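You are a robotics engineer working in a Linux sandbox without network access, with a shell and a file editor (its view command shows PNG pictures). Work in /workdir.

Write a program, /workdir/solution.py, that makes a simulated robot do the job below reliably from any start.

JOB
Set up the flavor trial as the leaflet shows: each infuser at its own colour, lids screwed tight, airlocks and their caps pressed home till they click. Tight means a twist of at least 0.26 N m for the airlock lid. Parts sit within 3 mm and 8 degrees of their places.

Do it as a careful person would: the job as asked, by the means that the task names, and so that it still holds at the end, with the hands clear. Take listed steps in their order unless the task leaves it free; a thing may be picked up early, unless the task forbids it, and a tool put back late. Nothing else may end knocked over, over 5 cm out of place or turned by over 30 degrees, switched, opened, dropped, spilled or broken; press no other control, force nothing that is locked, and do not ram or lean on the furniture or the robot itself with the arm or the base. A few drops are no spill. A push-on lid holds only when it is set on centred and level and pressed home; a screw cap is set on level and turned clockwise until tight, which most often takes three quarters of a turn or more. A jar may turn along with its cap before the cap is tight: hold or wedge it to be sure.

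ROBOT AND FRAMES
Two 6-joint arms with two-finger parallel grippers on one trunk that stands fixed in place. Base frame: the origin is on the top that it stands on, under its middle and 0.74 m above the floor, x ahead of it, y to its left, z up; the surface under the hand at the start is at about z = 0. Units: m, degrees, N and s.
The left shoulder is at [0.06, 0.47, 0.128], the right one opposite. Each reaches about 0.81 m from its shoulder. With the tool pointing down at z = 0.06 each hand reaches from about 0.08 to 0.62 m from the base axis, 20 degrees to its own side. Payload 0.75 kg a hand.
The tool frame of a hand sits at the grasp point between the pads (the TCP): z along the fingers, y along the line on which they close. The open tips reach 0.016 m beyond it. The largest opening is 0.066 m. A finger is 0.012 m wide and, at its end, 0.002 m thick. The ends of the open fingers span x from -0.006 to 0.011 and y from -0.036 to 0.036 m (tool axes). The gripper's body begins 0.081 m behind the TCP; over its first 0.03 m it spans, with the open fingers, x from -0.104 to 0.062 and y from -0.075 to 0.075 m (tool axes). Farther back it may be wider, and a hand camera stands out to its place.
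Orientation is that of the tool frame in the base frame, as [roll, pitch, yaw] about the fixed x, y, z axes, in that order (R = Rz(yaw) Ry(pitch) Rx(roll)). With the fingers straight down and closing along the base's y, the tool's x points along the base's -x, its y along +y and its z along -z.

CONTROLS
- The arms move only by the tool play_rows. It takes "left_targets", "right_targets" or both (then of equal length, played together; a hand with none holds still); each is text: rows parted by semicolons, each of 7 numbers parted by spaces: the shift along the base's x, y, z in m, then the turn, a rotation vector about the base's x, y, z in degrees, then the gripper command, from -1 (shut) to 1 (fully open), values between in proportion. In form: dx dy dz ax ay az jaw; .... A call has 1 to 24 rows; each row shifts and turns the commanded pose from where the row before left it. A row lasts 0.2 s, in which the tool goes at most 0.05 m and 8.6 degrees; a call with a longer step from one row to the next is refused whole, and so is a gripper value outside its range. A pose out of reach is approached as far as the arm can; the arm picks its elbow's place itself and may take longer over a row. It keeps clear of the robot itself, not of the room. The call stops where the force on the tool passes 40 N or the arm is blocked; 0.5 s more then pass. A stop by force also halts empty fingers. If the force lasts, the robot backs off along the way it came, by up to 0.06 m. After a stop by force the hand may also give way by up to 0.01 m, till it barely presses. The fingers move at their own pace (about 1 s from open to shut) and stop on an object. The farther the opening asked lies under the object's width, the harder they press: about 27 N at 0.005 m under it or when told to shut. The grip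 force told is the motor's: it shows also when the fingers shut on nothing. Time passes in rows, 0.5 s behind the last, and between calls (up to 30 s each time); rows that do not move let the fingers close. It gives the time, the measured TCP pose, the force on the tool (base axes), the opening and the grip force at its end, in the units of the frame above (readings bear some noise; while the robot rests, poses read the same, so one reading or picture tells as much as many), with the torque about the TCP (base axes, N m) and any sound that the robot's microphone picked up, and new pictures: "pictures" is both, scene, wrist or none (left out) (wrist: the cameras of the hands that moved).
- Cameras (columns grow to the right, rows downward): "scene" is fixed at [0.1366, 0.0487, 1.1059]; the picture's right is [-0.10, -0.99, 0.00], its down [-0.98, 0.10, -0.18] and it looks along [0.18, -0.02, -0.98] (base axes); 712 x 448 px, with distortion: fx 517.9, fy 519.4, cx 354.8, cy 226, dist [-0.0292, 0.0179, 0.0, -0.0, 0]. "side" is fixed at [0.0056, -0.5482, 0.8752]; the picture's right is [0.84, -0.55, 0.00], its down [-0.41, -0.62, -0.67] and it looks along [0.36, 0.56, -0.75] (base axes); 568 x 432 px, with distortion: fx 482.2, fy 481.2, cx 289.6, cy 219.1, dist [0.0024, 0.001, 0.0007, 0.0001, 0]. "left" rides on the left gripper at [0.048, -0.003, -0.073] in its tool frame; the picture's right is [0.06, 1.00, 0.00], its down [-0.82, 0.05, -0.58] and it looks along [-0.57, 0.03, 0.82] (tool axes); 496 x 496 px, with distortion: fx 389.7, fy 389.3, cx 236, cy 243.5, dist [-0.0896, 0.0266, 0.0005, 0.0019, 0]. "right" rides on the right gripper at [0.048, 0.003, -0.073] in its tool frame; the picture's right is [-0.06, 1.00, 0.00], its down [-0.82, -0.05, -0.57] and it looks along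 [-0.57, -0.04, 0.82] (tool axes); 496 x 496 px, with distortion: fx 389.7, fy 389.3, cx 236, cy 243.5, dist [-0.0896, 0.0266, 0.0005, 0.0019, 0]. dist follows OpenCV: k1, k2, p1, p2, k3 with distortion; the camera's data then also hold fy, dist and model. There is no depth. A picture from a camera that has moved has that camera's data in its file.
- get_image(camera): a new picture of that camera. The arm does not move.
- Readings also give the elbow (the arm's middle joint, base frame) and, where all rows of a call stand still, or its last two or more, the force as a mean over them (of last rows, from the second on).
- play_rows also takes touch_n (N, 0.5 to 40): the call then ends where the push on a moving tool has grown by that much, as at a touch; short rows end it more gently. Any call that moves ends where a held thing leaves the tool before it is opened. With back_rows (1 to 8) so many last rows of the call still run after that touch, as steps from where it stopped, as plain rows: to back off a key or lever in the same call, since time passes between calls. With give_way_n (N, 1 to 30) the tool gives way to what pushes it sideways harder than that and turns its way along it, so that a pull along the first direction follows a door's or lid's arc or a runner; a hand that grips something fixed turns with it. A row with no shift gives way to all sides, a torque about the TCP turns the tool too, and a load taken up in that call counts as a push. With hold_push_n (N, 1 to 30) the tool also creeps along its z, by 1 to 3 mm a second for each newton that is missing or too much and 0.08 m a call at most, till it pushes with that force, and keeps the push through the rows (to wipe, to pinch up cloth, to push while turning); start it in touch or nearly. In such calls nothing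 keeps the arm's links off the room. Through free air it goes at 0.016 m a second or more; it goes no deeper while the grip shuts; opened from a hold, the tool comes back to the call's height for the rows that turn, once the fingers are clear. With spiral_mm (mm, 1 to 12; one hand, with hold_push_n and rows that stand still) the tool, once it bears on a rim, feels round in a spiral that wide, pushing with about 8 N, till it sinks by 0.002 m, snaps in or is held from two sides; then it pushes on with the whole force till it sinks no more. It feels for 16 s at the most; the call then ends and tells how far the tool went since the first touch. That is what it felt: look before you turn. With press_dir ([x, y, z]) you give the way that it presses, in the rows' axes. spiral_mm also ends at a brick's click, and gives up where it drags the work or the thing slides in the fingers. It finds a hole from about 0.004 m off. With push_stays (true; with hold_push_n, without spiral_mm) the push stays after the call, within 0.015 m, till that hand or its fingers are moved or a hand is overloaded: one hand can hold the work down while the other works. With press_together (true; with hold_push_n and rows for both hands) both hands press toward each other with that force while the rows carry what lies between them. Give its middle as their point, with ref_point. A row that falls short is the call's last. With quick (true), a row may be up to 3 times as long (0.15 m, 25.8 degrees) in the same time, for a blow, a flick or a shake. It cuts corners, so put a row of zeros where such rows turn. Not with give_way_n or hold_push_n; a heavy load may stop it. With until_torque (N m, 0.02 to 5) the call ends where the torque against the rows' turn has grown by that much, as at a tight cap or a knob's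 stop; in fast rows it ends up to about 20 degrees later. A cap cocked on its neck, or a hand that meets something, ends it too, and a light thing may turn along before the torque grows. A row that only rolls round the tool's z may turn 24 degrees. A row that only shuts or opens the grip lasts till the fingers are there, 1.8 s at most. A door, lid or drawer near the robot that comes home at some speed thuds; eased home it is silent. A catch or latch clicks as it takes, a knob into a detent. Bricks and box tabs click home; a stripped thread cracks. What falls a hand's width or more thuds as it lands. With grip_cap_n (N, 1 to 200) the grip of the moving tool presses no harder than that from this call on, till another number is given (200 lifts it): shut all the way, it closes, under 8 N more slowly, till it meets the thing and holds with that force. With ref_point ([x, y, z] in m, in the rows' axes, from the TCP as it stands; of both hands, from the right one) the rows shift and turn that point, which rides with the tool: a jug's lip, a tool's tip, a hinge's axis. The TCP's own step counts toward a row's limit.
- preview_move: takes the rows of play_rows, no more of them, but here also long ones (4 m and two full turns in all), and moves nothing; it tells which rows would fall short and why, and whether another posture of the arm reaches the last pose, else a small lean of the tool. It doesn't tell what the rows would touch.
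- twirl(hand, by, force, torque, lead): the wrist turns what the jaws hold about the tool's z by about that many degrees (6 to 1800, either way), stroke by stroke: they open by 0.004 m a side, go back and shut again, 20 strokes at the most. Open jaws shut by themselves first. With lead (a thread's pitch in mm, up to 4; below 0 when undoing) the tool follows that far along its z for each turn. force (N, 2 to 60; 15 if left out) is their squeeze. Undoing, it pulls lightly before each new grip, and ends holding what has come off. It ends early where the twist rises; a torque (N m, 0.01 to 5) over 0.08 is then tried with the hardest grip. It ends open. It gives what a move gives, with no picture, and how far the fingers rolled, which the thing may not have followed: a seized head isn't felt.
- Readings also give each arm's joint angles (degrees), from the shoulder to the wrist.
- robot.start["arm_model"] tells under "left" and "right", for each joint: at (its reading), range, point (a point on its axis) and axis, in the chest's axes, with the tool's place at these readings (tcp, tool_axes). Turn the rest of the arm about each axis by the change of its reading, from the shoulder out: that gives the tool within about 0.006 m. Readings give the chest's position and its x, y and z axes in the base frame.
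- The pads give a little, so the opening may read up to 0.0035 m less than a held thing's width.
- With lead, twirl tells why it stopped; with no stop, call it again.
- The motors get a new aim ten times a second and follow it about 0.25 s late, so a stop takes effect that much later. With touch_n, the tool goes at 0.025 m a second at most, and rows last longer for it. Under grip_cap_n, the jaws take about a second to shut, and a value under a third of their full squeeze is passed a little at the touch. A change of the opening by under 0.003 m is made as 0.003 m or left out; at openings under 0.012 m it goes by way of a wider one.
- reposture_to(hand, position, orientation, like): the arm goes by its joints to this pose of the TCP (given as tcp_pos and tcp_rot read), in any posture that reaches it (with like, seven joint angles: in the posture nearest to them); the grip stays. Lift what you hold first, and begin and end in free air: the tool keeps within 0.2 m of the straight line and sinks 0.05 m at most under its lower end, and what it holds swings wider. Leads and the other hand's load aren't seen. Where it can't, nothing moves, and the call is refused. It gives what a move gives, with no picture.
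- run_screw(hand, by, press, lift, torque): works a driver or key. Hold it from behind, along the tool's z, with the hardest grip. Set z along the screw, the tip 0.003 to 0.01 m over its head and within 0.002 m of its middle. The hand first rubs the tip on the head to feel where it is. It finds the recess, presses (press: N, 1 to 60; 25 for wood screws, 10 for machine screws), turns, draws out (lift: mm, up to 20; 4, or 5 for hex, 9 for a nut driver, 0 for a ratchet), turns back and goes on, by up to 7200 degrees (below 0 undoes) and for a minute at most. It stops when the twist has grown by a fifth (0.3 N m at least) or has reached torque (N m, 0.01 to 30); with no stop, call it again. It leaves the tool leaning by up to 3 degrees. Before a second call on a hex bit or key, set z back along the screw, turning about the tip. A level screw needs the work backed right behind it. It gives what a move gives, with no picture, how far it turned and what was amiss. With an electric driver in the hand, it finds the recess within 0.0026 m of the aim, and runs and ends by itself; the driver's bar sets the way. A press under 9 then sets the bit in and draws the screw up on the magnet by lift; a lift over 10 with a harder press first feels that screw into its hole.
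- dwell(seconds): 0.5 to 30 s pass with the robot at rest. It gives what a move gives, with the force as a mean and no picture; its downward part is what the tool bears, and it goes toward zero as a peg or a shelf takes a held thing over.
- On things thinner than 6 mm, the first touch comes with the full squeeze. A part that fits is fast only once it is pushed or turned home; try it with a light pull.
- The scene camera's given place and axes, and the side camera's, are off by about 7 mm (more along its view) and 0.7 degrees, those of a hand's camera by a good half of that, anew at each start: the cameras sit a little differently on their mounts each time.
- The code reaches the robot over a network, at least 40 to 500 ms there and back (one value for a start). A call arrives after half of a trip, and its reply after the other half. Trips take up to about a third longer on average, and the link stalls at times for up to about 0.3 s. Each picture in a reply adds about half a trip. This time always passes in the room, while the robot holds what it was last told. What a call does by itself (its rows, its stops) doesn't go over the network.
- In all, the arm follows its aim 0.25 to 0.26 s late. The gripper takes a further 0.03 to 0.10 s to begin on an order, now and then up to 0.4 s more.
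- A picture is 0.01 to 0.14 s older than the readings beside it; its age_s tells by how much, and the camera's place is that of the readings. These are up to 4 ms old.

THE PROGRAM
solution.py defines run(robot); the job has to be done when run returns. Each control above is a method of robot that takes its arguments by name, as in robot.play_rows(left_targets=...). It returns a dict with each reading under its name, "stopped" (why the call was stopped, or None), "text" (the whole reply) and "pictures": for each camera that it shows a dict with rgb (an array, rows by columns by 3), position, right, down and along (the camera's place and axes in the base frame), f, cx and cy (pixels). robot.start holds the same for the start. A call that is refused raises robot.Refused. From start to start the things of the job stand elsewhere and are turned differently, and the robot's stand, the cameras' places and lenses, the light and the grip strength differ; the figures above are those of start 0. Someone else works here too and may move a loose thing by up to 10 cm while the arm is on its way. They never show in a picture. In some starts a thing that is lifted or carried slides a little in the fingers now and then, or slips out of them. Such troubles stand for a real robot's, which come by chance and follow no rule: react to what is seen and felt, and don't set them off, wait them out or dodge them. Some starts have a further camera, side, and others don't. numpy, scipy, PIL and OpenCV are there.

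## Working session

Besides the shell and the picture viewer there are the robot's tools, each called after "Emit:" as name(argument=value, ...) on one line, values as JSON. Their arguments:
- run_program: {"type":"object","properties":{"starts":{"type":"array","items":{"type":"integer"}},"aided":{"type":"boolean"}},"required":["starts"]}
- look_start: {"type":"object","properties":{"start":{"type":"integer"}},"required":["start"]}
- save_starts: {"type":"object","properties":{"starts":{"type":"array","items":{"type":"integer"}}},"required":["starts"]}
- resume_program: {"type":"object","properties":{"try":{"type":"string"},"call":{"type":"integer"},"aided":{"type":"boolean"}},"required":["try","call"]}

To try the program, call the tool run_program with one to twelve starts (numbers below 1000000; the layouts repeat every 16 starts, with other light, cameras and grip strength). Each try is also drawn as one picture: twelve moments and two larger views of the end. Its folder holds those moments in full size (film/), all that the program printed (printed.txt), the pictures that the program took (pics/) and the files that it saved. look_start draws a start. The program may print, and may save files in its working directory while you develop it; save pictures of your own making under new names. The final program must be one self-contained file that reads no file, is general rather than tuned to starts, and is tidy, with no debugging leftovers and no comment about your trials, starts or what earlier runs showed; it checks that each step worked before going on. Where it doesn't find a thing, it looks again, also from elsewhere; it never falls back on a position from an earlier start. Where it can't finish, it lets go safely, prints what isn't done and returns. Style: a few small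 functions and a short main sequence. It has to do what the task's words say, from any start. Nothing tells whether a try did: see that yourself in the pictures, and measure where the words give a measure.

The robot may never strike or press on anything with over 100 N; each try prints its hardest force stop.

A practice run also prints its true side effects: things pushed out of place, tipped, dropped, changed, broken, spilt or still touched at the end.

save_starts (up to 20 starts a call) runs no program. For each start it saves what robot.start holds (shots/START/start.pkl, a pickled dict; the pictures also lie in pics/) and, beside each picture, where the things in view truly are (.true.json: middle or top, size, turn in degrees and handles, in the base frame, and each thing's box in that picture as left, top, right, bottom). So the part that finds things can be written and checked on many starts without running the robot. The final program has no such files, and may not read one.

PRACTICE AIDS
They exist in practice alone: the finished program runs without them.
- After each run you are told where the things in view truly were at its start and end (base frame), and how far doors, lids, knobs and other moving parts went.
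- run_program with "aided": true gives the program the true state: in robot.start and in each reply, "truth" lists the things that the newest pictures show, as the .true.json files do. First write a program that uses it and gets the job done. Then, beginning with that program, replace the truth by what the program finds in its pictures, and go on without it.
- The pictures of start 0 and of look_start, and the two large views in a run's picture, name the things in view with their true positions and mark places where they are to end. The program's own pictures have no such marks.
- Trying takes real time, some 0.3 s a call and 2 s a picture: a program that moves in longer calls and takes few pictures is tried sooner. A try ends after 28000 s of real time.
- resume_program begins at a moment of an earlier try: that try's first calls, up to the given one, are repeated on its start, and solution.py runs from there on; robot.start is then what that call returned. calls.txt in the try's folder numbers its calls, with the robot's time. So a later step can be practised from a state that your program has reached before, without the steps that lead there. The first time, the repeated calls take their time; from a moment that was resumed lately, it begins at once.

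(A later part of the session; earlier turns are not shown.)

Emit:
run_program(starts=[324,325,326,327,328,329,330,331,332,333,334,335], aided=false)

```text
start 324: the program ran to its end; ended at 1824 s after 1096 calls; force stops 0; side effects: none; picture: runs/068_start324/film.png
truly, at the start (base frame, m): jar holder middle [0.361, 0.053, 0.017], turned -85.0 degrees; trial jar middle [0.124, -0.035, 0.048], turned 73.0 degrees; ginger infuser middle [0.538, 0.287, 0.024], turned 89.0 degrees; airlock bell middle [0.209, -0.098, 0.019], turned -151.0 degrees; trial jar middle [0.299, 0.294, 0.048], turned 162.0 degrees; berry infuser middle [0.196, 0.317, 0.024], turned -60.0 degrees; airlock bell middle [0.125, -0.253, 0.019], turned -154.0 degrees; trial jar middle [0.127, 0.122, 0.048], turned 58.0 degrees; mint infuser middle [0.414, 0.287, 0.024], turned 7.0 degrees; airlock bell middle [0.172, -0.164, 0.019], turned 46.0 degrees; stick thermometer middle [0.455, -0.05, 0.067], turned -90.0 degrees; airlock lid middle [0.267, -0.17, 0.011], turned -94.0 degrees; airlock body middle [0.267, 0.414, 0.018], turned -79.0 degrees; airlock cap middle [0.219, 0.128, 0.006], turned 114.0 degrees; airlock lid middle [0.356, -0.209, 0.011], turned -103.0 degrees; airlock body middle [0.534, -0.072, 0.018], turned 155.0 degrees
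truly, at the end (base frame, m): jar holder middle [0.358, 0.051, 0.017], turned -86.0 degrees; trial jar middle [0.368, -0.02, 0.056], turned 87.0 degrees; ginger infuser middle [0.353, 0.169, 0.083], turned -8.0 degrees; airlock bell middle [0.352, 0.168, 0.154], turned -146.0 degrees; trial jar middle [0.353, 0.169, 0.056], turned 65.0 degrees; berry infuser middle [0.36, 0.075, 0.083], turned -146.0 degrees; airlock bell middle [0.367, -0.021, 0.154], turned -30.0 degrees; trial jar middle [0.36, 0.075, 0.056], turned -27.0 degrees; mint infuser middle [0.368, -0.021, 0.083], turned 46.0 degrees; airlock bell middle [0.358, 0.075, 0.154], turned 122.0 degrees; stick thermometer middle [0.373, -0.087, 0.072], turned -90.0 degrees; airlock lid middle [0.353, 0.169, 0.103], turned 132.0 degrees; airlock body middle [0.353, 0.169, 0.136], turned 7.0 degrees; airlock cap middle [0.353, 0.169, 0.173], turned 118.0 degrees; airlock lid middle [0.368, -0.02, 0.103], turned -15.0 degrees; airlock body middle [0.368, -0.02, 0.136], turned 141.0 degrees
Trying again: the infuser does not lie as it seemed
The flavor trial is set up.

start 325: the program ran to its end; ended at 1492 s after 1044 calls; force stops 0; side effects: none; picture: runs/068_start325/film.png
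truly, at the start (base frame, m): jar holder middle [0.325, 0.024, 0.017], turned -95.0 degrees; trial jar middle [0.281, 0.271, 0.048], turned 16.0 degrees; ginger infuser middle [0.51, 0.405, 0.024], turned -179.0 degrees; airlock bell middle [0.582, -0.334, 0.019], turned 178.0 degrees; trial jar middle [0.064, 0.26, 0.048], turned -54.0 degrees; berry infuser middle [0.175, 0.33, 0.024], turned -79.0 degrees; airlock bell middle [0.289, -0.35, 0.019], turned -145.0 degrees; trial jar middle [0.172, 0.245, 0.048], turned -89.0 degrees; mint infuser middle [0.49, 0.281, 0.024], turned 171.0 degrees; airlock bell middle [0.44, -0.107, 0.019], turned -106.0 degrees; stick thermometer middle [0.42, -0.047, 0.067], turned -94.0 degrees; airlock lid middle [0.281, -0.204, 0.011], turned -94.0 degrees; airlock body middle [0.512, 0.009, 0.018], turned 40.0 degrees; airlock cap middle [0.221, 0.11, 0.006], turned 167.0 degrees; airlock lid middle [0.365, -0.192, 0.011], turned -86.0 degrees; airlock body middle [0.533, 0.186, 0.018], turned -136.0 degrees
truly, at the end (base frame, m): jar holder middle [0.323, 0.024, 0.017], turned -95.0 degrees; trial jar middle [0.337, 0.141, 0.056], turned -97.0 degrees; ginger infuser middle [0.337, 0.142, 0.083], turned 74.0 degrees; airlock bell middle [0.329, 0.047, 0.154], turned -123.0 degrees; trial jar middle [0.329, 0.046, 0.056], turned -155.0 degrees; berry infuser middle [0.33, 0.046, 0.082], turned -115.0 degrees; airlock bell middle [0.319, -0.047, 0.154], turned 0.0 degrees; trial jar middle [0.32, -0.049, 0.056], turned -33.0 degrees; mint infuser middle [0.32, -0.049, 0.082], turned 140.0 degrees; airlock bell middle [0.337, 0.14, 0.154], turned -159.0 degrees; stick thermometer middle [0.315, -0.115, 0.072], turned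 -123.0 degrees; airlock lid middle [0.329, 0.046, 0.103], turned -22.0 degrees; airlock body middle [0.329, 0.046, 0.136], turned 179.0 degrees; airlock cap middle [0.337, 0.141, 0.173], turned 168.0 degrees; airlock lid middle [0.337, 0.141, 0.103], turned 96.0 degrees; airlock body middle [0.337, 0.141, 0.136], turned -145.0 degrees
The flavor trial is set up.

start 326: the program ran to its end; ended at 1553 s after 1029 calls; force stops 0; side effects: none; picture: runs/068_start326/film.png
truly, at the start (base frame, m): jar holder middle [0.37, 0.013, 0.017], turned -90.0 degrees; trial jar middle [0.127, 0.222, 0.048], turned 154.0 degrees; ginger infuser middle [0.495, 0.329, 0.024], turned 55.0 degrees; airlock bell middle [0.28, -0.12, 0.019], turned -124.0 degrees; trial jar middle [0.264, 0.468, 0.048], turned 89.0 degrees; berry infuser middle [0.234, 0.286, 0.024], turned -51.0 degrees; airlock bell middle [0.452, -0.275, 0.019], turned -162.0 degrees; trial jar middle [0.502, 0.214, 0.048], turned -93.0 degrees; mint infuser middle [0.392, 0.299, 0.024], turned -39.0 degrees; airlock bell middle [0.4, -0.247, 0.019], turned 143.0 degrees; stick thermometer middle [0.473, -0.073, 0.067], turned -97.0 degrees; airlock lid middle [0.171, -0.154, 0.011], turned -153.0 degrees; airlock body middle [0.315, 0.238, 0.018], turned -6.0 degrees; airlock cap middle [0.258, 0.155, 0.006], turned -83.0 degrees; airlock lid middle [0.276, -0.238, 0.011], turned -179.0 degrees; airlock body middle [0.49, -0.206, 0.018], turned -63.0 degrees
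truly, at the end (base frame, m): jar holder middle [0.369, 0.012, 0.017], turned -91.0 degrees; trial jar middle [0.374, 0.035, 0.056], turned 31.0 degrees; ginger infuser middle [0.375, 0.13, 0.083], turned -60.0 degrees; airlock bell middle [0.375, 0.129, 0.154], turned -39.0 degrees; trial jar middle [0.374, 0.13, 0.056], turned -25.0 degrees; berry infuser middle [0.374, 0.035, 0.083], turned -71.0 degrees; airlock bell middle [0.372, 0.035, 0.154], turned 42.0 degrees; trial jar middle [0.372, -0.06, 0.056], turned 143.0 degrees; mint infuser middle [0.372, -0.059, 0.083], turned 10.0 degrees; airlock bell middle [0.371, -0.058, 0.154], turned -55.0 degrees; stick thermometer middle [0.372, -0.127, 0.072], turned -96.0 degrees; airlock lid middle [0.374, 0.035, 0.103], turned -104.0 degrees; airlock body middle [0.374, 0.13, 0.136], turned 32.0 degrees; airlock cap middle [0.374, 0.13, 0.173], turned -83.0 degrees; airlock lid middle [0.372, -0.06, 0.103], turned -88.0 degrees; airlock body middle [0.372, -0.06, 0.136], turned 158.0 degrees
Trying again: the airlock bell is not where it was
The flavor trial is set up.

start 327: the program ran to its end; ended at 1475 s after 1019 calls; force stops 0; side effects: none; picture: runs/068_start327/film.png
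truly, at the start (base frame, m): jar holder middle [0.335, 0.007, 0.017], turned -90.0 degrees; trial jar middle [0.076, 0.213, 0.048], turned -156.0 degrees; ginger infuser middle [0.483, 0.378, 0.024], turned 29.0 degrees; airlock bell middle [0.465, -0.34, 0.019], turned -33.0 degrees; trial jar middle [0.227, 0.419, 0.048], turned 15.0 degrees; berry infuser middle [0.138, 0.306, 0.024], turned -101.0 degrees; airlock bell middle [0.412, -0.284, 0.019], turned -67.0 degrees; trial jar middle [0.48, 0.156, 0.048], turned -66.0 degrees; mint infuser middle [0.268, 0.33, 0.024], turned 93.0 degrees; airlock bell middle [0.154, -0.116, 0.019], turned -102.0 degrees; stick thermometer middle [0.473, -0.107, 0.067], turned -89.0 degrees; airlock lid middle [0.204, -0.222, 0.011], turned -111.0 degrees; airlock body middle [0.418, -0.029, 0.026], turned 25.0 degrees; airlock cap middle [0.238, 0.262, 0.006], turned 163.0 degrees; airlock lid middle [0.34, -0.24, 0.011], turned 48.0 degrees; airlock body middle [0.368, 0.278, 0.018], turned -144.0 degrees
truly, at the end (base frame, m): jar holder middle [0.333, 0.006, 0.017], turned -90.0 degrees; trial jar middle [0.337, 0.028, 0.056], turned 90.0 degrees; ginger infuser middle [0.338, 0.123, 0.083], turned -82.0 degrees; airlock bell middle [0.335, -0.065, 0.154], turned -34.0 degrees; trial jar middle [0.337, 0.123, 0.056], turned -99.0 degrees; berry infuser middle [0.337, 0.028, 0.083], turned -101.0 degrees; airlock bell middle [0.337, 0.027, 0.154], turned 109.0 degrees; trial jar middle [0.337, -0.066, 0.056], turned 61.0 degrees; mint infuser middle [0.338, -0.066, 0.082], turned 114.0 degrees; airlock bell middle [0.335, 0.123, 0.154], turned -103.0 degrees; stick thermometer middle [0.336, -0.133, 0.072],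 turned -48.0 degrees; airlock lid middle [0.337, 0.028, 0.103], turned -52.0 degrees; airlock body middle [0.337, -0.066, 0.136], turned -88.0 degrees; airlock cap middle [0.337, 0.123, 0.173], turned 166.0 degrees; airlock lid middle [0.337, -0.066, 0.103], turned 124.0 degrees; airlock body middle [0.337, 0.028, 0.136], turned 97.0 degrees
The flavor trial is set up.

start 328: the program ran to its end; ended at 1768 s after 1058 calls; force stops 0; side effects: none; picture: runs/068_start328/film.png
truly, at the start (base frame, m): jar holder middle [0.32, 0.016, 0.017], turned -91.0 degrees; trial jar middle [0.36, 0.405, 0.048], turned -80.0 degrees; ginger infuser middle [0.504, 0.379, 0.024], turned -116.0 degrees; airlock bell middle [0.115, -0.104, 0.019], turned 174.0 degrees; trial jar middle [0.596, 0.24, 0.048], turned -110.0 degrees; berry infuser middle [0.269, 0.269, 0.024], turned 80.0 degrees; airlock bell middle [0.465, -0.158, 0.019], turned 108.0 degrees; trial jar middle [0.113, 0.28, 0.048], turned -108.0 degrees; mint infuser middle [0.391, 0.295, 0.024], turned 65.0 degrees; airlock bell middle [0.518, 0.095, 0.019], turned 99.0 degrees; stick thermometer middle [0.45, -0.062, 0.067], turned -77.0 degrees; airlock lid middle [0.201, -0.196, 0.011], turned -3.0 degrees; airlock body middle [0.511, 0.162, 0.018], turned 24.0 degrees; airlock cap middle [0.1, 0.064, 0.006], turned 164.0 degrees; airlock lid middle [0.286, -0.258, 0.011], turned -90.0 degrees; airlock body middle [0.48, 0.221, 0.018], turned 66.0 degrees
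truly, at the end (base frame, m): jar holder middle [0.318, 0.013, 0.017], turned -92.0 degrees; trial jar middle [0.325, 0.131, 0.056], turned 179.0 degrees; ginger infuser middle [0.32, -0.058, 0.083], turned -161.0 degrees; airlock bell middle [0.115, -0.104, 0.019], turned 174.0 degrees; trial jar middle [0.32, -0.059, 0.056], turned 120.0 degrees; berry infuser middle [0.323, 0.037, 0.082], turned -21.0 degrees; airlock bell middle [0.319, -0.058, 0.154], turned -45.0 degrees; trial jar middle [0.323, 0.036, 0.056], turned 148.0 degrees; mint infuser middle [0.326, 0.131, 0.083], turned -35.0 degrees; airlock bell middle [0.321, 0.036, 0.154], turned 104.0 degrees; stick thermometer middle [0.45, -0.062, 0.067], turned -77.0 degrees; airlock lid middle [0.325, 0.131, 0.103], turned -168.0 degrees; airlock body middle [0.32, -0.059, 0.136], turned 126.0 degrees; airlock cap middle [0.1, 0.064, 0.006], turned 164.0 degrees; airlock lid middle [0.323, 0.036, 0.103], turned -19.0 degrees; airlock body middle [0.325, 0.131, 0.136], turned 100.0 degrees
Trying again: a part slipped out of the left hand
Trying again: the hand has met something
Trying again: the airlock bell is not where it was
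Trying again: the airlock bell is not where it was
Trying again: the airlock bell is not where it was
Trying again: the airlock bell is not where it was
Trying again: the airlock bell is not where it was
Trying again: the airlock bell is not where it was
Trying again: the airlock bell is out of reach
Trying again: the airlock bell is out of reach
Not done: airlock cap, airlock cap, airlock cap, airlock bell, thermometer

start 329: the program ran to its end; ended at 1489 s after 1022 calls; force stops 0; side effects: none; picture: runs/068_start329/film.png
truly, at the start (base frame, m): jar holder middle [0.28, -0.01, 0.017], turned -90.0 degrees; trial jar middle [0.162, 0.219, 0.048], turned 166.0 degrees; ginger infuser middle [0.389, 0.414, 0.024], turned 64.0 degrees; airlock bell middle [0.481, -0.311, 0.019], turned 141.0 degrees; trial jar middle [0.063, 0.223, 0.048], turned 109.0 degrees; berry infuser middle [0.268, 0.331, 0.024], turned -98.0 degrees; airlock bell middle [0.337, -0.347, 0.019], turned 121.0 degrees; trial jar middle [0.431, 0.21, 0.048], turned 179.0 degrees; mint infuser middle [0.349, 0.229, 0.024], turned 45.0 degrees; airlock bell middle [0.359, -0.193, 0.019], turned -38.0 degrees; stick thermometer middle [0.373, -0.094, 0.067], turned -86.0 degrees; airlock lid middle [0.106, -0.272, 0.011], turned -106.0 degrees; airlock body middle [0.46, -0.226, 0.018], turned 63.0 degrees; airlock cap middle [0.128, 0.129, 0.006], turned 86.0 degrees; airlock lid middle [0.359, -0.275, 0.011], turned -111.0 degrees; airlock body middle [0.252, 0.201, 0.018], turned 166.0 degrees
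truly, at the end (base frame, m): jar holder middle [0.279, -0.011, 0.017], turned -90.0 degrees; trial jar middle [0.282, 0.012, 0.056], turned 62.0 degrees; ginger infuser middle [0.283, 0.107, 0.083], turned -45.0 degrees; airlock bell middle [0.28, 0.012, 0.154], turned 29.0 degrees; trial jar middle [0.283, 0.107, 0.056], turned 2.0 degrees; berry infuser middle [0.283, 0.011, 0.083], turned 160.0 degrees; airlock bell middle [0.281, -0.082, 0.154], turned 132.0 degrees; trial jar middle [0.282, -0.083, 0.056], turned -148.0 degrees; mint infuser middle [0.282, -0.082, 0.082], turned 69.0 degrees; stick thermometer middle [0.282, -0.15, 0.072], turned -127.0 degrees; airlock lid middle [0.282, 0.012, 0.103], turned 63.0 degrees; airlock body middle [0.282, 0.012, 0.136], turned -160.0 degrees; airlock cap middle [0.283, 0.107, 0.173], turned 92.0 degrees; airlock lid middle [0.282, -0.083, 0.103], turned -29.0 degrees; airlock body middle [0.283, 0.107, 0.136], turned -1.0 degrees; airlock cap middle [0.282, 0.012, 0.173], turned -166.0 degrees
Trying again: a part slipped out of the left hand
The flavor trial is set up.

start 330: the program ran to its end; ended at 1592 s after 1084 calls; force stops 0; side effects: none; picture: runs/068_start330/film.png
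truly, at the start (base frame, m): jar holder middle [0.359, 0.054, 0.017], turned -95.0 degrees; trial jar middle [0.138, 0.222, 0.048], turned -179.0 degrees; ginger infuser middle [0.496, 0.319, 0.024], turned -126.0 degrees; airlock bell middle [0.059, -0.136, 0.019], turned 97.0 degrees; trial jar middle [0.583, 0.243, 0.048], turned -53.0 degrees; berry infuser middle [0.242, 0.306, 0.024], turned -81.0 degrees; airlock bell middle [0.149, -0.295, 0.019], turned -78.0 degrees; trial jar middle [0.394, 0.337, 0.048], turned -30.0 degrees; mint infuser middle [0.343, 0.461, 0.024], turned -98.0 degrees; airlock bell middle [0.354, -0.302, 0.019], turned -5.0 degrees; stick thermometer middle [0.48, -0.018, 0.067], turned -89.0 degrees; airlock lid middle [0.252, -0.219, 0.011], turned 149.0 degrees; airlock body middle [0.521, -0.109, 0.018], turned 176.0 degrees; airlock cap middle [0.147, 0.072, 0.006], turned 10.0 degrees; airlock lid middle [0.344, -0.208, 0.011], turned -99.0 degrees; airlock body middle [0.432, -0.18, 0.018], turned 166.0 degrees
truly, at the end (base frame, m): jar holder middle [0.357, 0.052, 0.017], turned -95.0 degrees; trial jar middle [0.354, -0.019, 0.056], turned 106.0 degrees; ginger infuser middle [0.372, 0.169, 0.083], turned 116.0 degrees; airlock bell middle [0.369, 0.169, 0.154], turned 100.0 degrees; trial jar middle [0.363, 0.075, 0.056], turned 143.0 degrees; berry infuser middle [0.362, 0.075, 0.083], turned 168.0 degrees; airlock bell middle [0.361, 0.074, 0.154], turned 168.0 degrees; trial jar middle [0.371, 0.169, 0.056], turned -151.0 degrees; mint infuser middle [0.353, -0.019, 0.082], turned -73.0 degrees; airlock bell middle [0.355, -0.017, 0.154], turned -11.0 degrees; stick thermometer middle [0.348, -0.087, 0.072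], turned -90.0 degrees; airlock lid middle [0.354, -0.019, 0.103], turned -116.0 degrees; airlock body middle [0.363, 0.075, 0.136], turned -149.0 degrees; airlock cap middle [0.363, 0.075, 0.173], turned 160.0 degrees; airlock lid middle [0.371, 0.169, 0.103], turned -44.0 degrees; airlock body middle [0.354, -0.019, 0.136], turned 165.0 degrees
The flavor trial is set up.

start 331: the program ran to its end; ended at 1659 s after 1018 calls; force stops 0; side effects: none; picture: runs/068_start331/film.png
truly, at the start (base frame, m): jar holder middle [0.28, -0.01, 0.017], turned -90.0 degrees; trial jar middle [0.189, -0.09, 0.048], turned -112.0 degrees; ginger infuser middle [0.523, 0.257, 0.024], turned -47.0 degrees; airlock bell middle [0.178, -0.182, 0.019], turned -142.0 degrees; trial jar middle [0.371, 0.31, 0.048], turned -4.0 degrees; berry infuser middle [0.139, 0.33, 0.024], turned 22.0 degrees; airlock bell middle [0.355, -0.137, 0.019], turned 59.0 degrees; trial jar middle [0.385, 0.194, 0.048], turned -32.0 degrees; mint infuser middle [0.294, 0.24, 0.024], turned -154.0 degrees; airlock bell middle [0.469, -0.086, 0.019], turned -45.0 degrees; stick thermometer middle [0.405, -0.1, 0.067], turned -90.0 degrees; airlock lid middle [0.075, -0.164, 0.011], turned 87.0 degrees; airlock body middle [0.362, 0.03, 0.018], turned 162.0 degrees; airlock cap middle [0.136, 0.121, 0.006], turned -71.0 degrees; airlock lid middle [0.17, -0.262, 0.011], turned 118.0 degrees; airlock body middle [0.464, 0.109, 0.018], turned -151.0 degrees
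truly, at the end (base frame, m): jar holder middle [0.278, -0.011, 0.017], turned -90.0 degrees; trial jar middle [0.281, -0.083, 0.056], turned 152.0 degrees; ginger infuser middle [0.282, 0.107, 0.082], turned -143.0 degrees; airlock bell middle [0.28, -0.084, 0.154], turned -126.0 degrees; trial jar middle [0.282, 0.107, 0.056], turned -94.0 degrees; berry infuser middle [0.282, 0.011, 0.083], turned 19.0 degrees; trial jar middle [0.282, 0.012, 0.056], turned -31.0 degrees; mint infuser middle [0.28, -0.083, 0.082], turned -137.0 degrees; airlock bell middle [0.28, 0.107, 0.154], turned -52.0 degrees; stick thermometer middle [0.281, -0.15, 0.072], turned -68.0 degrees; airlock lid middle [0.282, 0.107, 0.103], turned 172.0 degrees; airlock body middle [0.282, 0.107, 0.136], turned 41.0 degrees; airlock cap middle [0.282, 0.107, 0.173], turned -71.0 degrees; airlock lid middle [0.282, 0.012, 0.103], turned -36.0 degrees; airlock body middle [0.282, 0.012, 0.136], turned 89.0 degrees; airlock cap middle [0.282, 0.012, 0.173], turned 119.0 degrees
The flavor trial is set up.

start 332: the program ran to its end; ended at 1559 s after 997 calls; force stops 0; side effects: none; picture: runs/068_start332/film.png
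truly, at the start (base frame, m): jar holder middle [0.291, -0.011, 0.017], turned -90.0 degrees; trial jar middle [0.111, 0.317, 0.048], turned 90.0 degrees; ginger infuser middle [0.371, 0.258, 0.024], turned -18.0 degrees; airlock bell middle [0.192, -0.193, 0.019], turned -38.0 degrees; trial jar middle [0.098, 0.193, 0.048], turned -2.0 degrees; berry infuser middle [0.234, 0.373, 0.024], turned -11.0 degrees; airlock bell middle [0.09, -0.271, 0.019], turned -167.0 degrees; trial jar middle [0.185, 0.224, 0.048], turned -102.0 degrees; mint infuser middle [0.386, 0.388, 0.024], turned -152.0 degrees; airlock bell middle [0.201, -0.367, 0.019], turned -73.0 degrees; stick thermometer middle [0.389, -0.045, 0.067], turned -91.0 degrees; airlock lid middle [0.055, -0.134, 0.011], turned 95.0 degrees; airlock body middle [0.476, 0.134, 0.018], turned -13.0 degrees; airlock cap middle [0.105, 0.006, 0.006], turned 6.0 degrees; airlock lid middle [0.31, -0.263, 0.011], turned -109.0 degrees; airlock body middle [0.475, 0.248, 0.018], turned -124.0 degrees
truly, at the end (base frame, m): jar holder middle [0.29, -0.011, 0.017], turned -90.0 degrees; trial jar middle [0.293, 0.107, 0.056], turned -3.0 degrees; ginger infuser middle [0.294, 0.107, 0.083], turned -118.0 degrees; airlock bell middle [0.291, 0.107, 0.154], turned 51.0 degrees; trial jar middle [0.294, -0.083, 0.056], turned 87.0 degrees; berry infuser middle [0.295, 0.012, 0.083], turned -59.0 degrees; airlock bell middle [0.292, 0.011, 0.154], turned -30.0 degrees; trial jar middle [0.294, 0.012, 0.056], turned 153.0 degrees; mint infuser middle [0.294, -0.082, 0.083], turned -138.0 degrees; airlock bell middle [0.295, -0.082, 0.154], turned 30.0 degrees; stick thermometer middle [0.294, -0.149, 0.072],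 turned -172.0 degrees; airlock lid middle [0.293, 0.107, 0.103], turned 178.0 degrees; airlock body middle [0.294, 0.012, 0.136], turned -164.0 degrees; airlock cap middle [0.294, 0.012, 0.173], turned 136.0 degrees; airlock lid middle [0.294, -0.083, 0.103], turned 101.0 degrees; airlock body middle [0.293, 0.107, 0.136], turned 17.0 degrees
The flavor trial is set up.

start 333: the program ran to its end; ended at 1699 s after 1097 calls; force stops 0; side effects: none; picture: runs/068_start333/film.png
truly, at the start (base frame, m): jar holder middle [0.356, 0.0, 0.017], turned -89.0 degrees; trial jar middle [0.182, 0.176, 0.048], turned -23.0 degrees; ginger infuser middle [0.584, 0.286, 0.024], turned 57.0 degrees; airlock bell middle [0.23, -0.206, 0.019], turned -86.0 degrees; trial jar middle [0.243, -0.088, 0.048], turned 104.0 degrees; berry infuser middle [0.26, 0.296, 0.024], turned 88.0 degrees; airlock bell middle [0.451, -0.348, 0.019], turned -50.0 degrees; trial jar middle [0.521, 0.183, 0.048], turned 6.0 degrees; mint infuser middle [0.351, 0.237, 0.024], turned 171.0 degrees; airlock bell middle [0.341, -0.342, 0.019], turned 31.0 degrees; stick thermometer middle [0.455, -0.1, 0.067], turned -90.0 degrees; airlock lid middle [0.093, -0.22, 0.011], turned 82.0 degrees; airlock body middle [0.507, -0.161, 0.018], turned 125.0 degrees; airlock cap middle [0.254, 0.054, 0.006], turned -72.0 degrees; airlock lid middle [0.348, -0.266, 0.011], turned -165.0 degrees; airlock body middle [0.527, 0.063, 0.018], turned -131.0 degrees
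truly, at the end (base frame, m): jar holder middle [0.354, 0.0, 0.017], turned -89.0 degrees; trial jar middle [0.357, 0.023, 0.056], turned -125.0 degrees; ginger infuser middle [0.356, 0.117, 0.083], turned -66.0 degrees; airlock bell middle [0.354, 0.117, 0.154], turned -85.0 degrees; trial jar middle [0.359, -0.073, 0.056], turned 122.0 degrees; berry infuser middle [0.357, 0.022, 0.083], turned 98.0 degrees; airlock bell middle [0.356, -0.072, 0.154], turned -49.0 degrees; trial jar middle [0.355, 0.117, 0.056], turned 30.0 degrees; mint infuser middle [0.358, -0.072, 0.082], turned 165.0 degrees; airlock bell middle [0.355, 0.023, 0.154], turned -142.0 degrees; stick thermometer middle [0.36, -0.14, 0.072], turned -90.0 degrees; airlock lid middle [0.357, 0.023, 0.103], turned -151.0 degrees; airlock body middle [0.359, -0.073, 0.136], turned -128.0 degrees; airlock cap middle [0.355, 0.117, 0.173], turned -72.0 degrees; airlock lid middle [0.359, -0.073, 0.103], turned -84.0 degrees; airlock body middle [0.357, 0.023, 0.136], turned -173.0 degrees
Trying again: the lid is not where it was
Trying again: the airlock cap sits askew
The flavor trial is set up.

start 334: the program ran to its end; ended at 1602 s after 1042 calls; force stops 0; side effects: none; picture: runs/068_start334/film.png
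truly, at the start (base frame, m): jar holder middle [0.341, 0.06, 0.017], turned -92.0 degrees; trial jar middle [0.109, 0.22, 0.048], turned -16.0 degrees; ginger infuser middle [0.434, 0.269, 0.024], turned 5.0 degrees; airlock bell middle [0.13, -0.222, 0.019], turned -30.0 degrees; trial jar middle [0.101, 0.307, 0.048], turned 180.0 degrees; berry infuser middle [0.332, 0.399, 0.024], turned -88.0 degrees; airlock bell middle [0.44, -0.284, 0.019], turned 2.0 degrees; trial jar middle [0.245, 0.26, 0.048], turned -163.0 degrees; mint infuser middle [0.507, 0.436, 0.024], turned -145.0 degrees; airlock bell middle [0.19, -0.225, 0.019], turned 66.0 degrees; stick thermometer middle [0.426, -0.034, 0.067], turned -90.0 degrees; airlock lid middle [0.259, -0.167, 0.011], turned -47.0 degrees; airlock body middle [0.501, -0.006, 0.018], turned -20.0 degrees; airlock cap middle [0.235, 0.179, 0.006], turned 43.0 degrees; airlock lid middle [0.367, -0.161, 0.011], turned -97.0 degrees; airlock body middle [0.523, 0.141, 0.018], turned -33.0 degrees
truly, at the end (base frame, m): jar holder middle [0.34, 0.059, 0.017], turned -92.0 degrees; trial jar middle [0.341, -0.013, 0.056], turned -33.0 degrees; ginger infuser middle [0.348, 0.176, 0.083], turned -86.0 degrees; airlock bell middle [0.348, 0.177, 0.154], turned -29.0 degrees; trial jar middle [0.349, 0.176, 0.056], turned 84.0 degrees; berry infuser middle [0.345, 0.082, 0.083], turned 156.0 degrees; airlock bell middle [0.341, -0.011, 0.154], turned -2.0 degrees; trial jar middle [0.345, 0.081, 0.056], turned 87.0 degrees; mint infuser middle [0.341, -0.012, 0.083], turned -163.0 degrees; airlock bell middle [0.343, 0.081, 0.154], turned -46.0 degrees; stick thermometer middle [0.338, -0.08, 0.072], turned -88.0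 degrees; airlock lid middle [0.341, -0.013, 0.103], turned 37.0 degrees; airlock body middle [0.341, -0.013, 0.136], turned -84.0 degrees; airlock cap middle [0.349, 0.176, 0.173], turned 44.0 degrees; airlock lid middle [0.345, 0.081, 0.103], turned 28.0 degrees; airlock body middle [0.349, 0.176, 0.136], turned -117.0 degrees
Trying again: a part slipped out of the left hand
Trying again: the airlock cap is not where it was
Trying again: the hand has met something
The flavor trial is set up.

start 335: the program ran to its end; ended at 1448 s after 949 calls; force stops 0; side effects: none; picture: runs/068_start335/film.png
truly, at the start (base frame, m): jar holder middle [0.268, -0.022, 0.017], turned -92.0 degrees; trial jar middle [0.273, 0.339, 0.048], turned -157.0 degrees; ginger infuser middle [0.391, 0.349, 0.024], turned -97.0 degrees; airlock bell middle [0.346, -0.046, 0.019], turned -67.0 degrees; trial jar middle [0.548, 0.278, 0.048], turned 148.0 degrees; berry infuser middle [0.163, 0.236, 0.024], turned -20.0 degrees; airlock bell middle [0.354, -0.166, 0.019], turned 173.0 degrees; trial jar middle [0.372, 0.202, 0.048], turned -80.0 degrees; mint infuser middle [0.294, 0.204, 0.024], turned 171.0 degrees; airlock bell middle [0.025, -0.25, 0.019], turned 52.0 degrees; stick thermometer middle [0.405, -0.1, 0.067], turned -90.0 degrees; airlock lid middle [0.195, -0.234, 0.011], turned -92.0 degrees; airlock body middle [0.496, 0.024, 0.018], turned -151.0 degrees; airlock cap middle [0.153, 0.072, 0.006], turned -59.0 degrees; airlock lid middle [0.306, -0.295, 0.011], turned 127.0 degrees; airlock body middle [0.356, 0.081, 0.018], turned -161.0 degrees
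truly, at the end (base frame, m): jar holder middle [0.266, -0.025, 0.017], turned -93.0 degrees; trial jar middle [0.275, 0.093, 0.056], turned 108.0 degrees; ginger infuser middle [0.276, 0.093, 0.083], turned 172.0 degrees; airlock bell middle [0.274, 0.091, 0.154], turned -70.0 degrees; trial jar middle [0.272, -0.002, 0.056], turned 58.0 degrees; berry infuser middle [0.271, -0.003, 0.082], turned -110.0 degrees; airlock bell middle [0.272, -0.001, 0.154], turned 172.0 degrees; trial jar middle [0.266, -0.097, 0.056], turned -32.0 degrees; mint infuser middle [0.266, -0.097, 0.083], turned 148.0 degrees; stick thermometer middle [0.263, -0.164, 0.072], turned -61.0 degrees; airlock lid middle [0.272, -0.002, 0.103], turned 110.0 degrees; airlock body middle [0.266, -0.097, 0.136], turned 66.0 degrees; airlock cap middle [0.275, 0.093, 0.173], turned -54.0 degrees; airlock lid middle [0.266, -0.097, 0.103], turned -148.0 degrees; airlock body middle [0.272, -0.002, 0.136], turned -169.0 degrees; airlock cap middle [0.272, -0.002, 0.173], turned 165.0 degrees
Trying again: the jar is not where it was
The flavor trial is set up.
```

```bash
cd /workdir && ls runs/068_start328 runs/068_start328/pics | head -120 && cat runs/068_start328/printed.txt && cat src/30_survey.py
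```

```text
runs/068_start328:
calls.txt
film
film.png
pics
printed.txt
solution.py

runs/068_start328/pics:
000_left.json
000_left.png
000_right.json
000_right.png
000_scene.json
000_scene.png
000_side.json
000_side.png
008_scene.json
008_scene.png
012_left.json
012_left.png
015_left.json
015_left.png
019_left.json
019_left.png
022_left.json
022_left.png
026_left.json
026_left.png
030_left.json
030_left.png
034_left.json
034_left.png
043_right.json
043_right.png
047_right.json
047_right.png
051_right.json
051_right.png
054_right.json
054_right.png
058_right.json
058_right.png
063_right.json
063_right.png
067_right.json
067_right.png
072_scene.json
072_scene.png
077_left.json
077_left.png
080_left.json
080_left.png
084_scene.json
084_scene.png
087_left.json
087_left.png
091_left.json
091_left.png
094_left.json
094_left.png
098_left.json
098_left.png
1002_left.json
1002_left.png
1005_left.json
1005_left.png
1009_left.json
1009_left.png
1015_scene.json
1015_scene.png
1016_scene.json
1016_scene.png
1019_right.json
1019_right.png
101_left.json
101_left.png
1022_right.json
1022_right.png
1028_scene.json
1028_scene.png
1029_scene.json
1029_scene.png
1033_left.json
1033_left.png
1039_right.json
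1039_right.png
1042_right.json
1042_right.png
1048_left.json
1048_left.png
1053_right.json
1053_right.png
1056_right.json
1056_right.png
105_left.json
105_left.png
1062_scene.json
1062_scene.png
1063_scene.json
1063_scene.png
1066_right.json
1066_right.png
1072_left.json
1072_left.png
1078_right.json
1078_right.png
1081_right.json
1081_right.png
1086_scene.json
1086_scene.png
1087_scene.json
1087_scene.png
108_left.json
108_left.png
1091_left.json
1091_left.png
1097_right.json
1097_right.png
1100_right.json
Trying again: a part slipped out of the left hand
Trying again: the hand has met something
Trying again: the airlock bell is not where it was
Trying again: the airlock bell is not where it was
Trying again: the airlock bell is not where it was
Trying again: the airlock bell is not where it was
Trying again: the airlock bell is not where it was
Trying again: the airlock bell is not where it was
Trying again: the airlock bell is out of reach
Trying again: the airlock bell is out of reach
Not done: airlock cap, airlock cap, airlock cap, airlock bell, thermometer
# ---------------------------------------------------------------- finding things on the table

CELL = 0.002
TABLE = np.stack(np.meshgrid(np.arange(-0.04, 0.72, CELL), np.arange(-0.56, 0.56, CELL), [0.0], indexing="ij"), -1)[:, :, 0]
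ROBOT_FEET = norm(abs(TABLE[..., :2]) - (0.06, 0.47)) < 0.12
HUES = {"red": (0.3, -0.18, -0.04), "red in glare": (0.08, -0.17, 0.01), "purple": (0.05, -0.6, -0.2), "yellow": (0, 0.35, -0.04),
        "green": (-0.5, 0.12, -0.15), "blue": (-0.35, -0.35, 0), "white": (-0.17, -0.24, 0.05), "brown": (0, -0.1, -0.1)}


def colour_of(rgb):
    """Red over green, green over blue and brightness, as logarithms: differences of these ignore exposure and cast."""
    r, g, b = np.moveaxis(np.log(np.float32(rgb) + 8), -1, 0)
    return np.stack([r - g, g - b, 0.35 * (r + g + b) / 3], -1)


def from_above(view, z):
    """The picture laid flat on the level z: its difference from the bare table, and where it shows that level."""
    uv = view.project(TABLE, shift(z=z))
    colour, seen = colour_of(sample(view.rgb, uv)), sample(view.open, uv) > 0
    middle = seen & (norm(TABLE - [0.3, 0, 0]) < 0.4)
    wood = np.median(colour[middle], 0) if middle.any() else 0
    for tolerance in (0.14, 0.07, 0.05):
        bare = np.float32(seen & (norm((colour - wood) * [1, 1, 0.6]) < tolerance))[..., None] + np.full(3, 1e-4, np.float32)
        wood = cv2.blur(bare * np.where(bare > 0.5, colour, wood), (61, 61)) / cv2.blur(bare, (61, 61))
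    return (colour - wood) * seen[..., None], seen


def clutter_in(tint, unseen=0):
    """Where things larger than any part stand, or may stand: the leaflet, the robot's own feet, other people's gear."""
    foreign = cv2.morphologyEx(np.uint8(norm(tint) > 0.14), cv2.MORPH_CLOSE, np.ones((3, 3)))
    cv2.drawContours(foreign, cv2.findContours(foreign, cv2.RETR_EXTERNAL, cv2.CHAIN_APPROX_SIMPLE)[0], -1, 1, -1)
    return cv2.morphologyEx(foreign | unseen, cv2.MORPH_OPEN, np.ones((33, 33)))


def signs_of(look, tint):
    """How much (0 to 1) each spot has the named look."""
    if look == "thin line":
        dark, bright = (cv2.morphologyEx(tint[..., 2], way, np.ones((5, 5))) for way in (cv2.MORPH_BLACKHAT, cv2.MORPH_TOPHAT))
        return (np.maximum(dark, bright) / 0.06 - 0.3).clip(0, 1)
    if look == "glass":
        return (norm(tint) / 0.05 - 0.5).clip(0, 1)
    if look == "edges":
        return (norm(cv2.morphologyEx(tint, cv2.MORPH_GRADIENT, np.ones((2, 2)))) / 0.06 - 0.4).clip(0, 1)
    hues = np.array([hue for name, hue in HUES.items() if name.startswith(look)])
    return (((unit(tint) @ unit(hues).T - 0.75) / 0.15).clip(0, 1) * ((norm(tint)[..., None] / norm(hues) - 0.3) / 0.25).clip(0, 1)).max(-1)


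def band(inner, outer):
    return lambda x, y: (np.hypot(x, y) >= inner) & (np.hypot(x, y) < outer)


def oblong(half_length, half_width):
    return lambda x, y: (abs(x) < half_length) & (abs(y) < half_width)


# For each kind: the level at which it shows best, its shape there, and the turns in degrees that it may have.
FOOTPRINTS = {
    HOLDER: (0.034, lambda x, y: cKDTree(HOLDER.edges()[:, :2]).query(np.stack([x, y], -1))[0] < 0.0035, range(0, 360, 4)),
    RACK: (0.02, oblong(*RACK.half), range(0, 180, 3)),
    LID: (0.015, band(0.011, 0.028), [0]),
    CAP: (0.009, band(0, 0.021), [0]),
    INFUSER: (0.04, band(0.012, 0.024), [0]),
    BODY: (0.018, lambda x, y: (abs(x) < 0.039) & (abs(y) < np.where(x > -0.016, 0.018, 0.005)), range(0, 360, 10)),
    BELL: (0.022, band(0, 0.0115), [0]),
    JAR: (0.095, band(0.021, 0.0255), [0])}


def spot(view, thing, fallen=False, before=None, doubt=0):
    """Where on the table a picture looks most like the thing, and how much.

    What an earlier picture (before) showed too is left out. Each place counts less by the doubt about it.
    """
    kind = thing.kind
    level, inside, turns = (kind.radius, oblong(kind.height / 2, kind.radius), range(0, 180, 6)) if fallen else FOOTPRINTS[kind]
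    tint, seen = from_above(view, level)
    if before:
        tint -= from_above(before, level)[0] * seen[..., None]
    blind = cv2.dilate(clutter_in(tint), np.ones((5, 5))) | ~seen | ROBOT_FEET
    signs = np.float32(signs_of("glass" if fallen and kind.glass else thing.look, tint) * (1 - blind))
    n = int(np.hypot(max(kind.half[0], kind.height / 2), 0.04) / CELL) + 6
    grid = CELL * np.stack(np.meshgrid(np.arange(-n, n + 1), np.arange(-n, n + 1), [0], indexing="ij"), -1)[:, :, 0]
    best = -np.inf, None
    for turn in DEG * np.array(turns):
        shape = inside(*np.moveaxis(apply(spin(-turn), grid), -1, 0)[:2]).astype(np.float32)
        rim = cv2.dilate(shape, np.ones((9, 9))) - cv2.dilate(shape, np.ones((3, 3)))
        score = (cv2.filter2D(signs, -1, shape / shape.sum(), borderType=cv2.BORDER_CONSTANT)
                 - cv2.filter2D(np.maximum(signs, blind / np.float32(2)), -1, rim / rim.sum()) - doubt)
        if score.max() > best[0]:
            best = score.max(), shift(*TABLE.reshape(-1, 3)[score.argmax()]) @ spin(turn)
    return best[0], resting(kind, best[1], 90) if fallen or kind is BODY else best[1]


def read_tags(view, holder):
    """The colours of the tags, pocket by pocket."""
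    def colour(x, y):
        line = stroke((x - 0.02, y, HOLDER.height), (x + 0.02, y, HOLDER.height))[:, :3]
        return np.median(colour_of(sample(view.rgb, view.project(line, holder)[None])[0]), 0)[:2]

    wood = np.median([colour(x, 0.0365) for x, _ in SLOTS[:WELL]], 0)
    tints = [unit(colour(x, -0.0347) - wood) for x, _ in SLOTS[:WELL]]
    return max(permutations(FLAVOURS), key=lambda hues: sum(t @ unit(np.array(HUES[h][:2])) for t, h in zip(tints, hues)))
```

View /workdir/runs/068_start328/film.png

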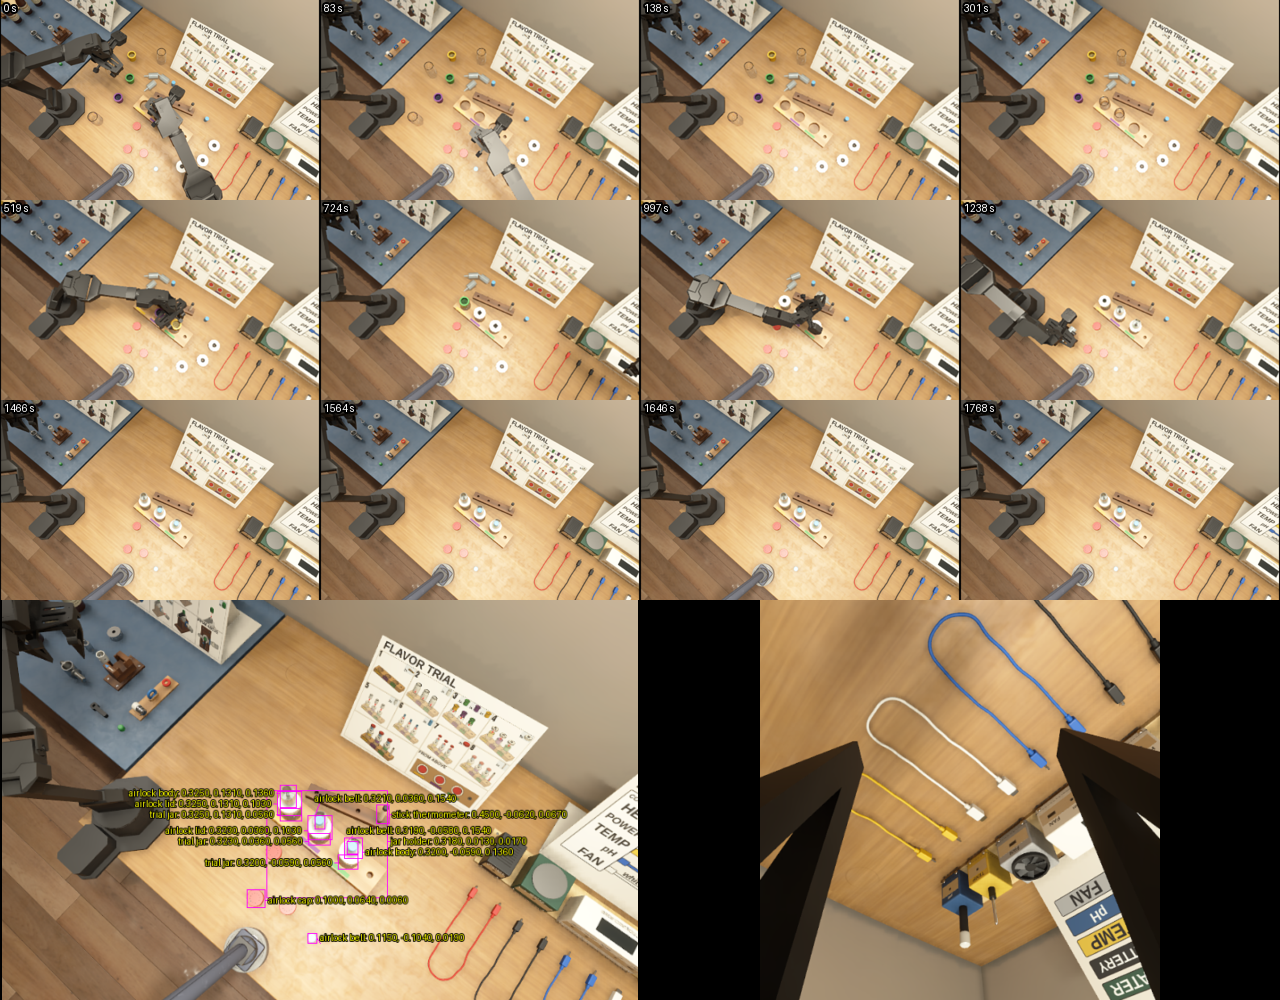

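Emit:
save_starts(starts=[328])

```text
shots/328: start.pkl, pics/000_scene.true.json, pics/000_right.true.json, pics/000_left.true.json, pics/000_side.true.json
```

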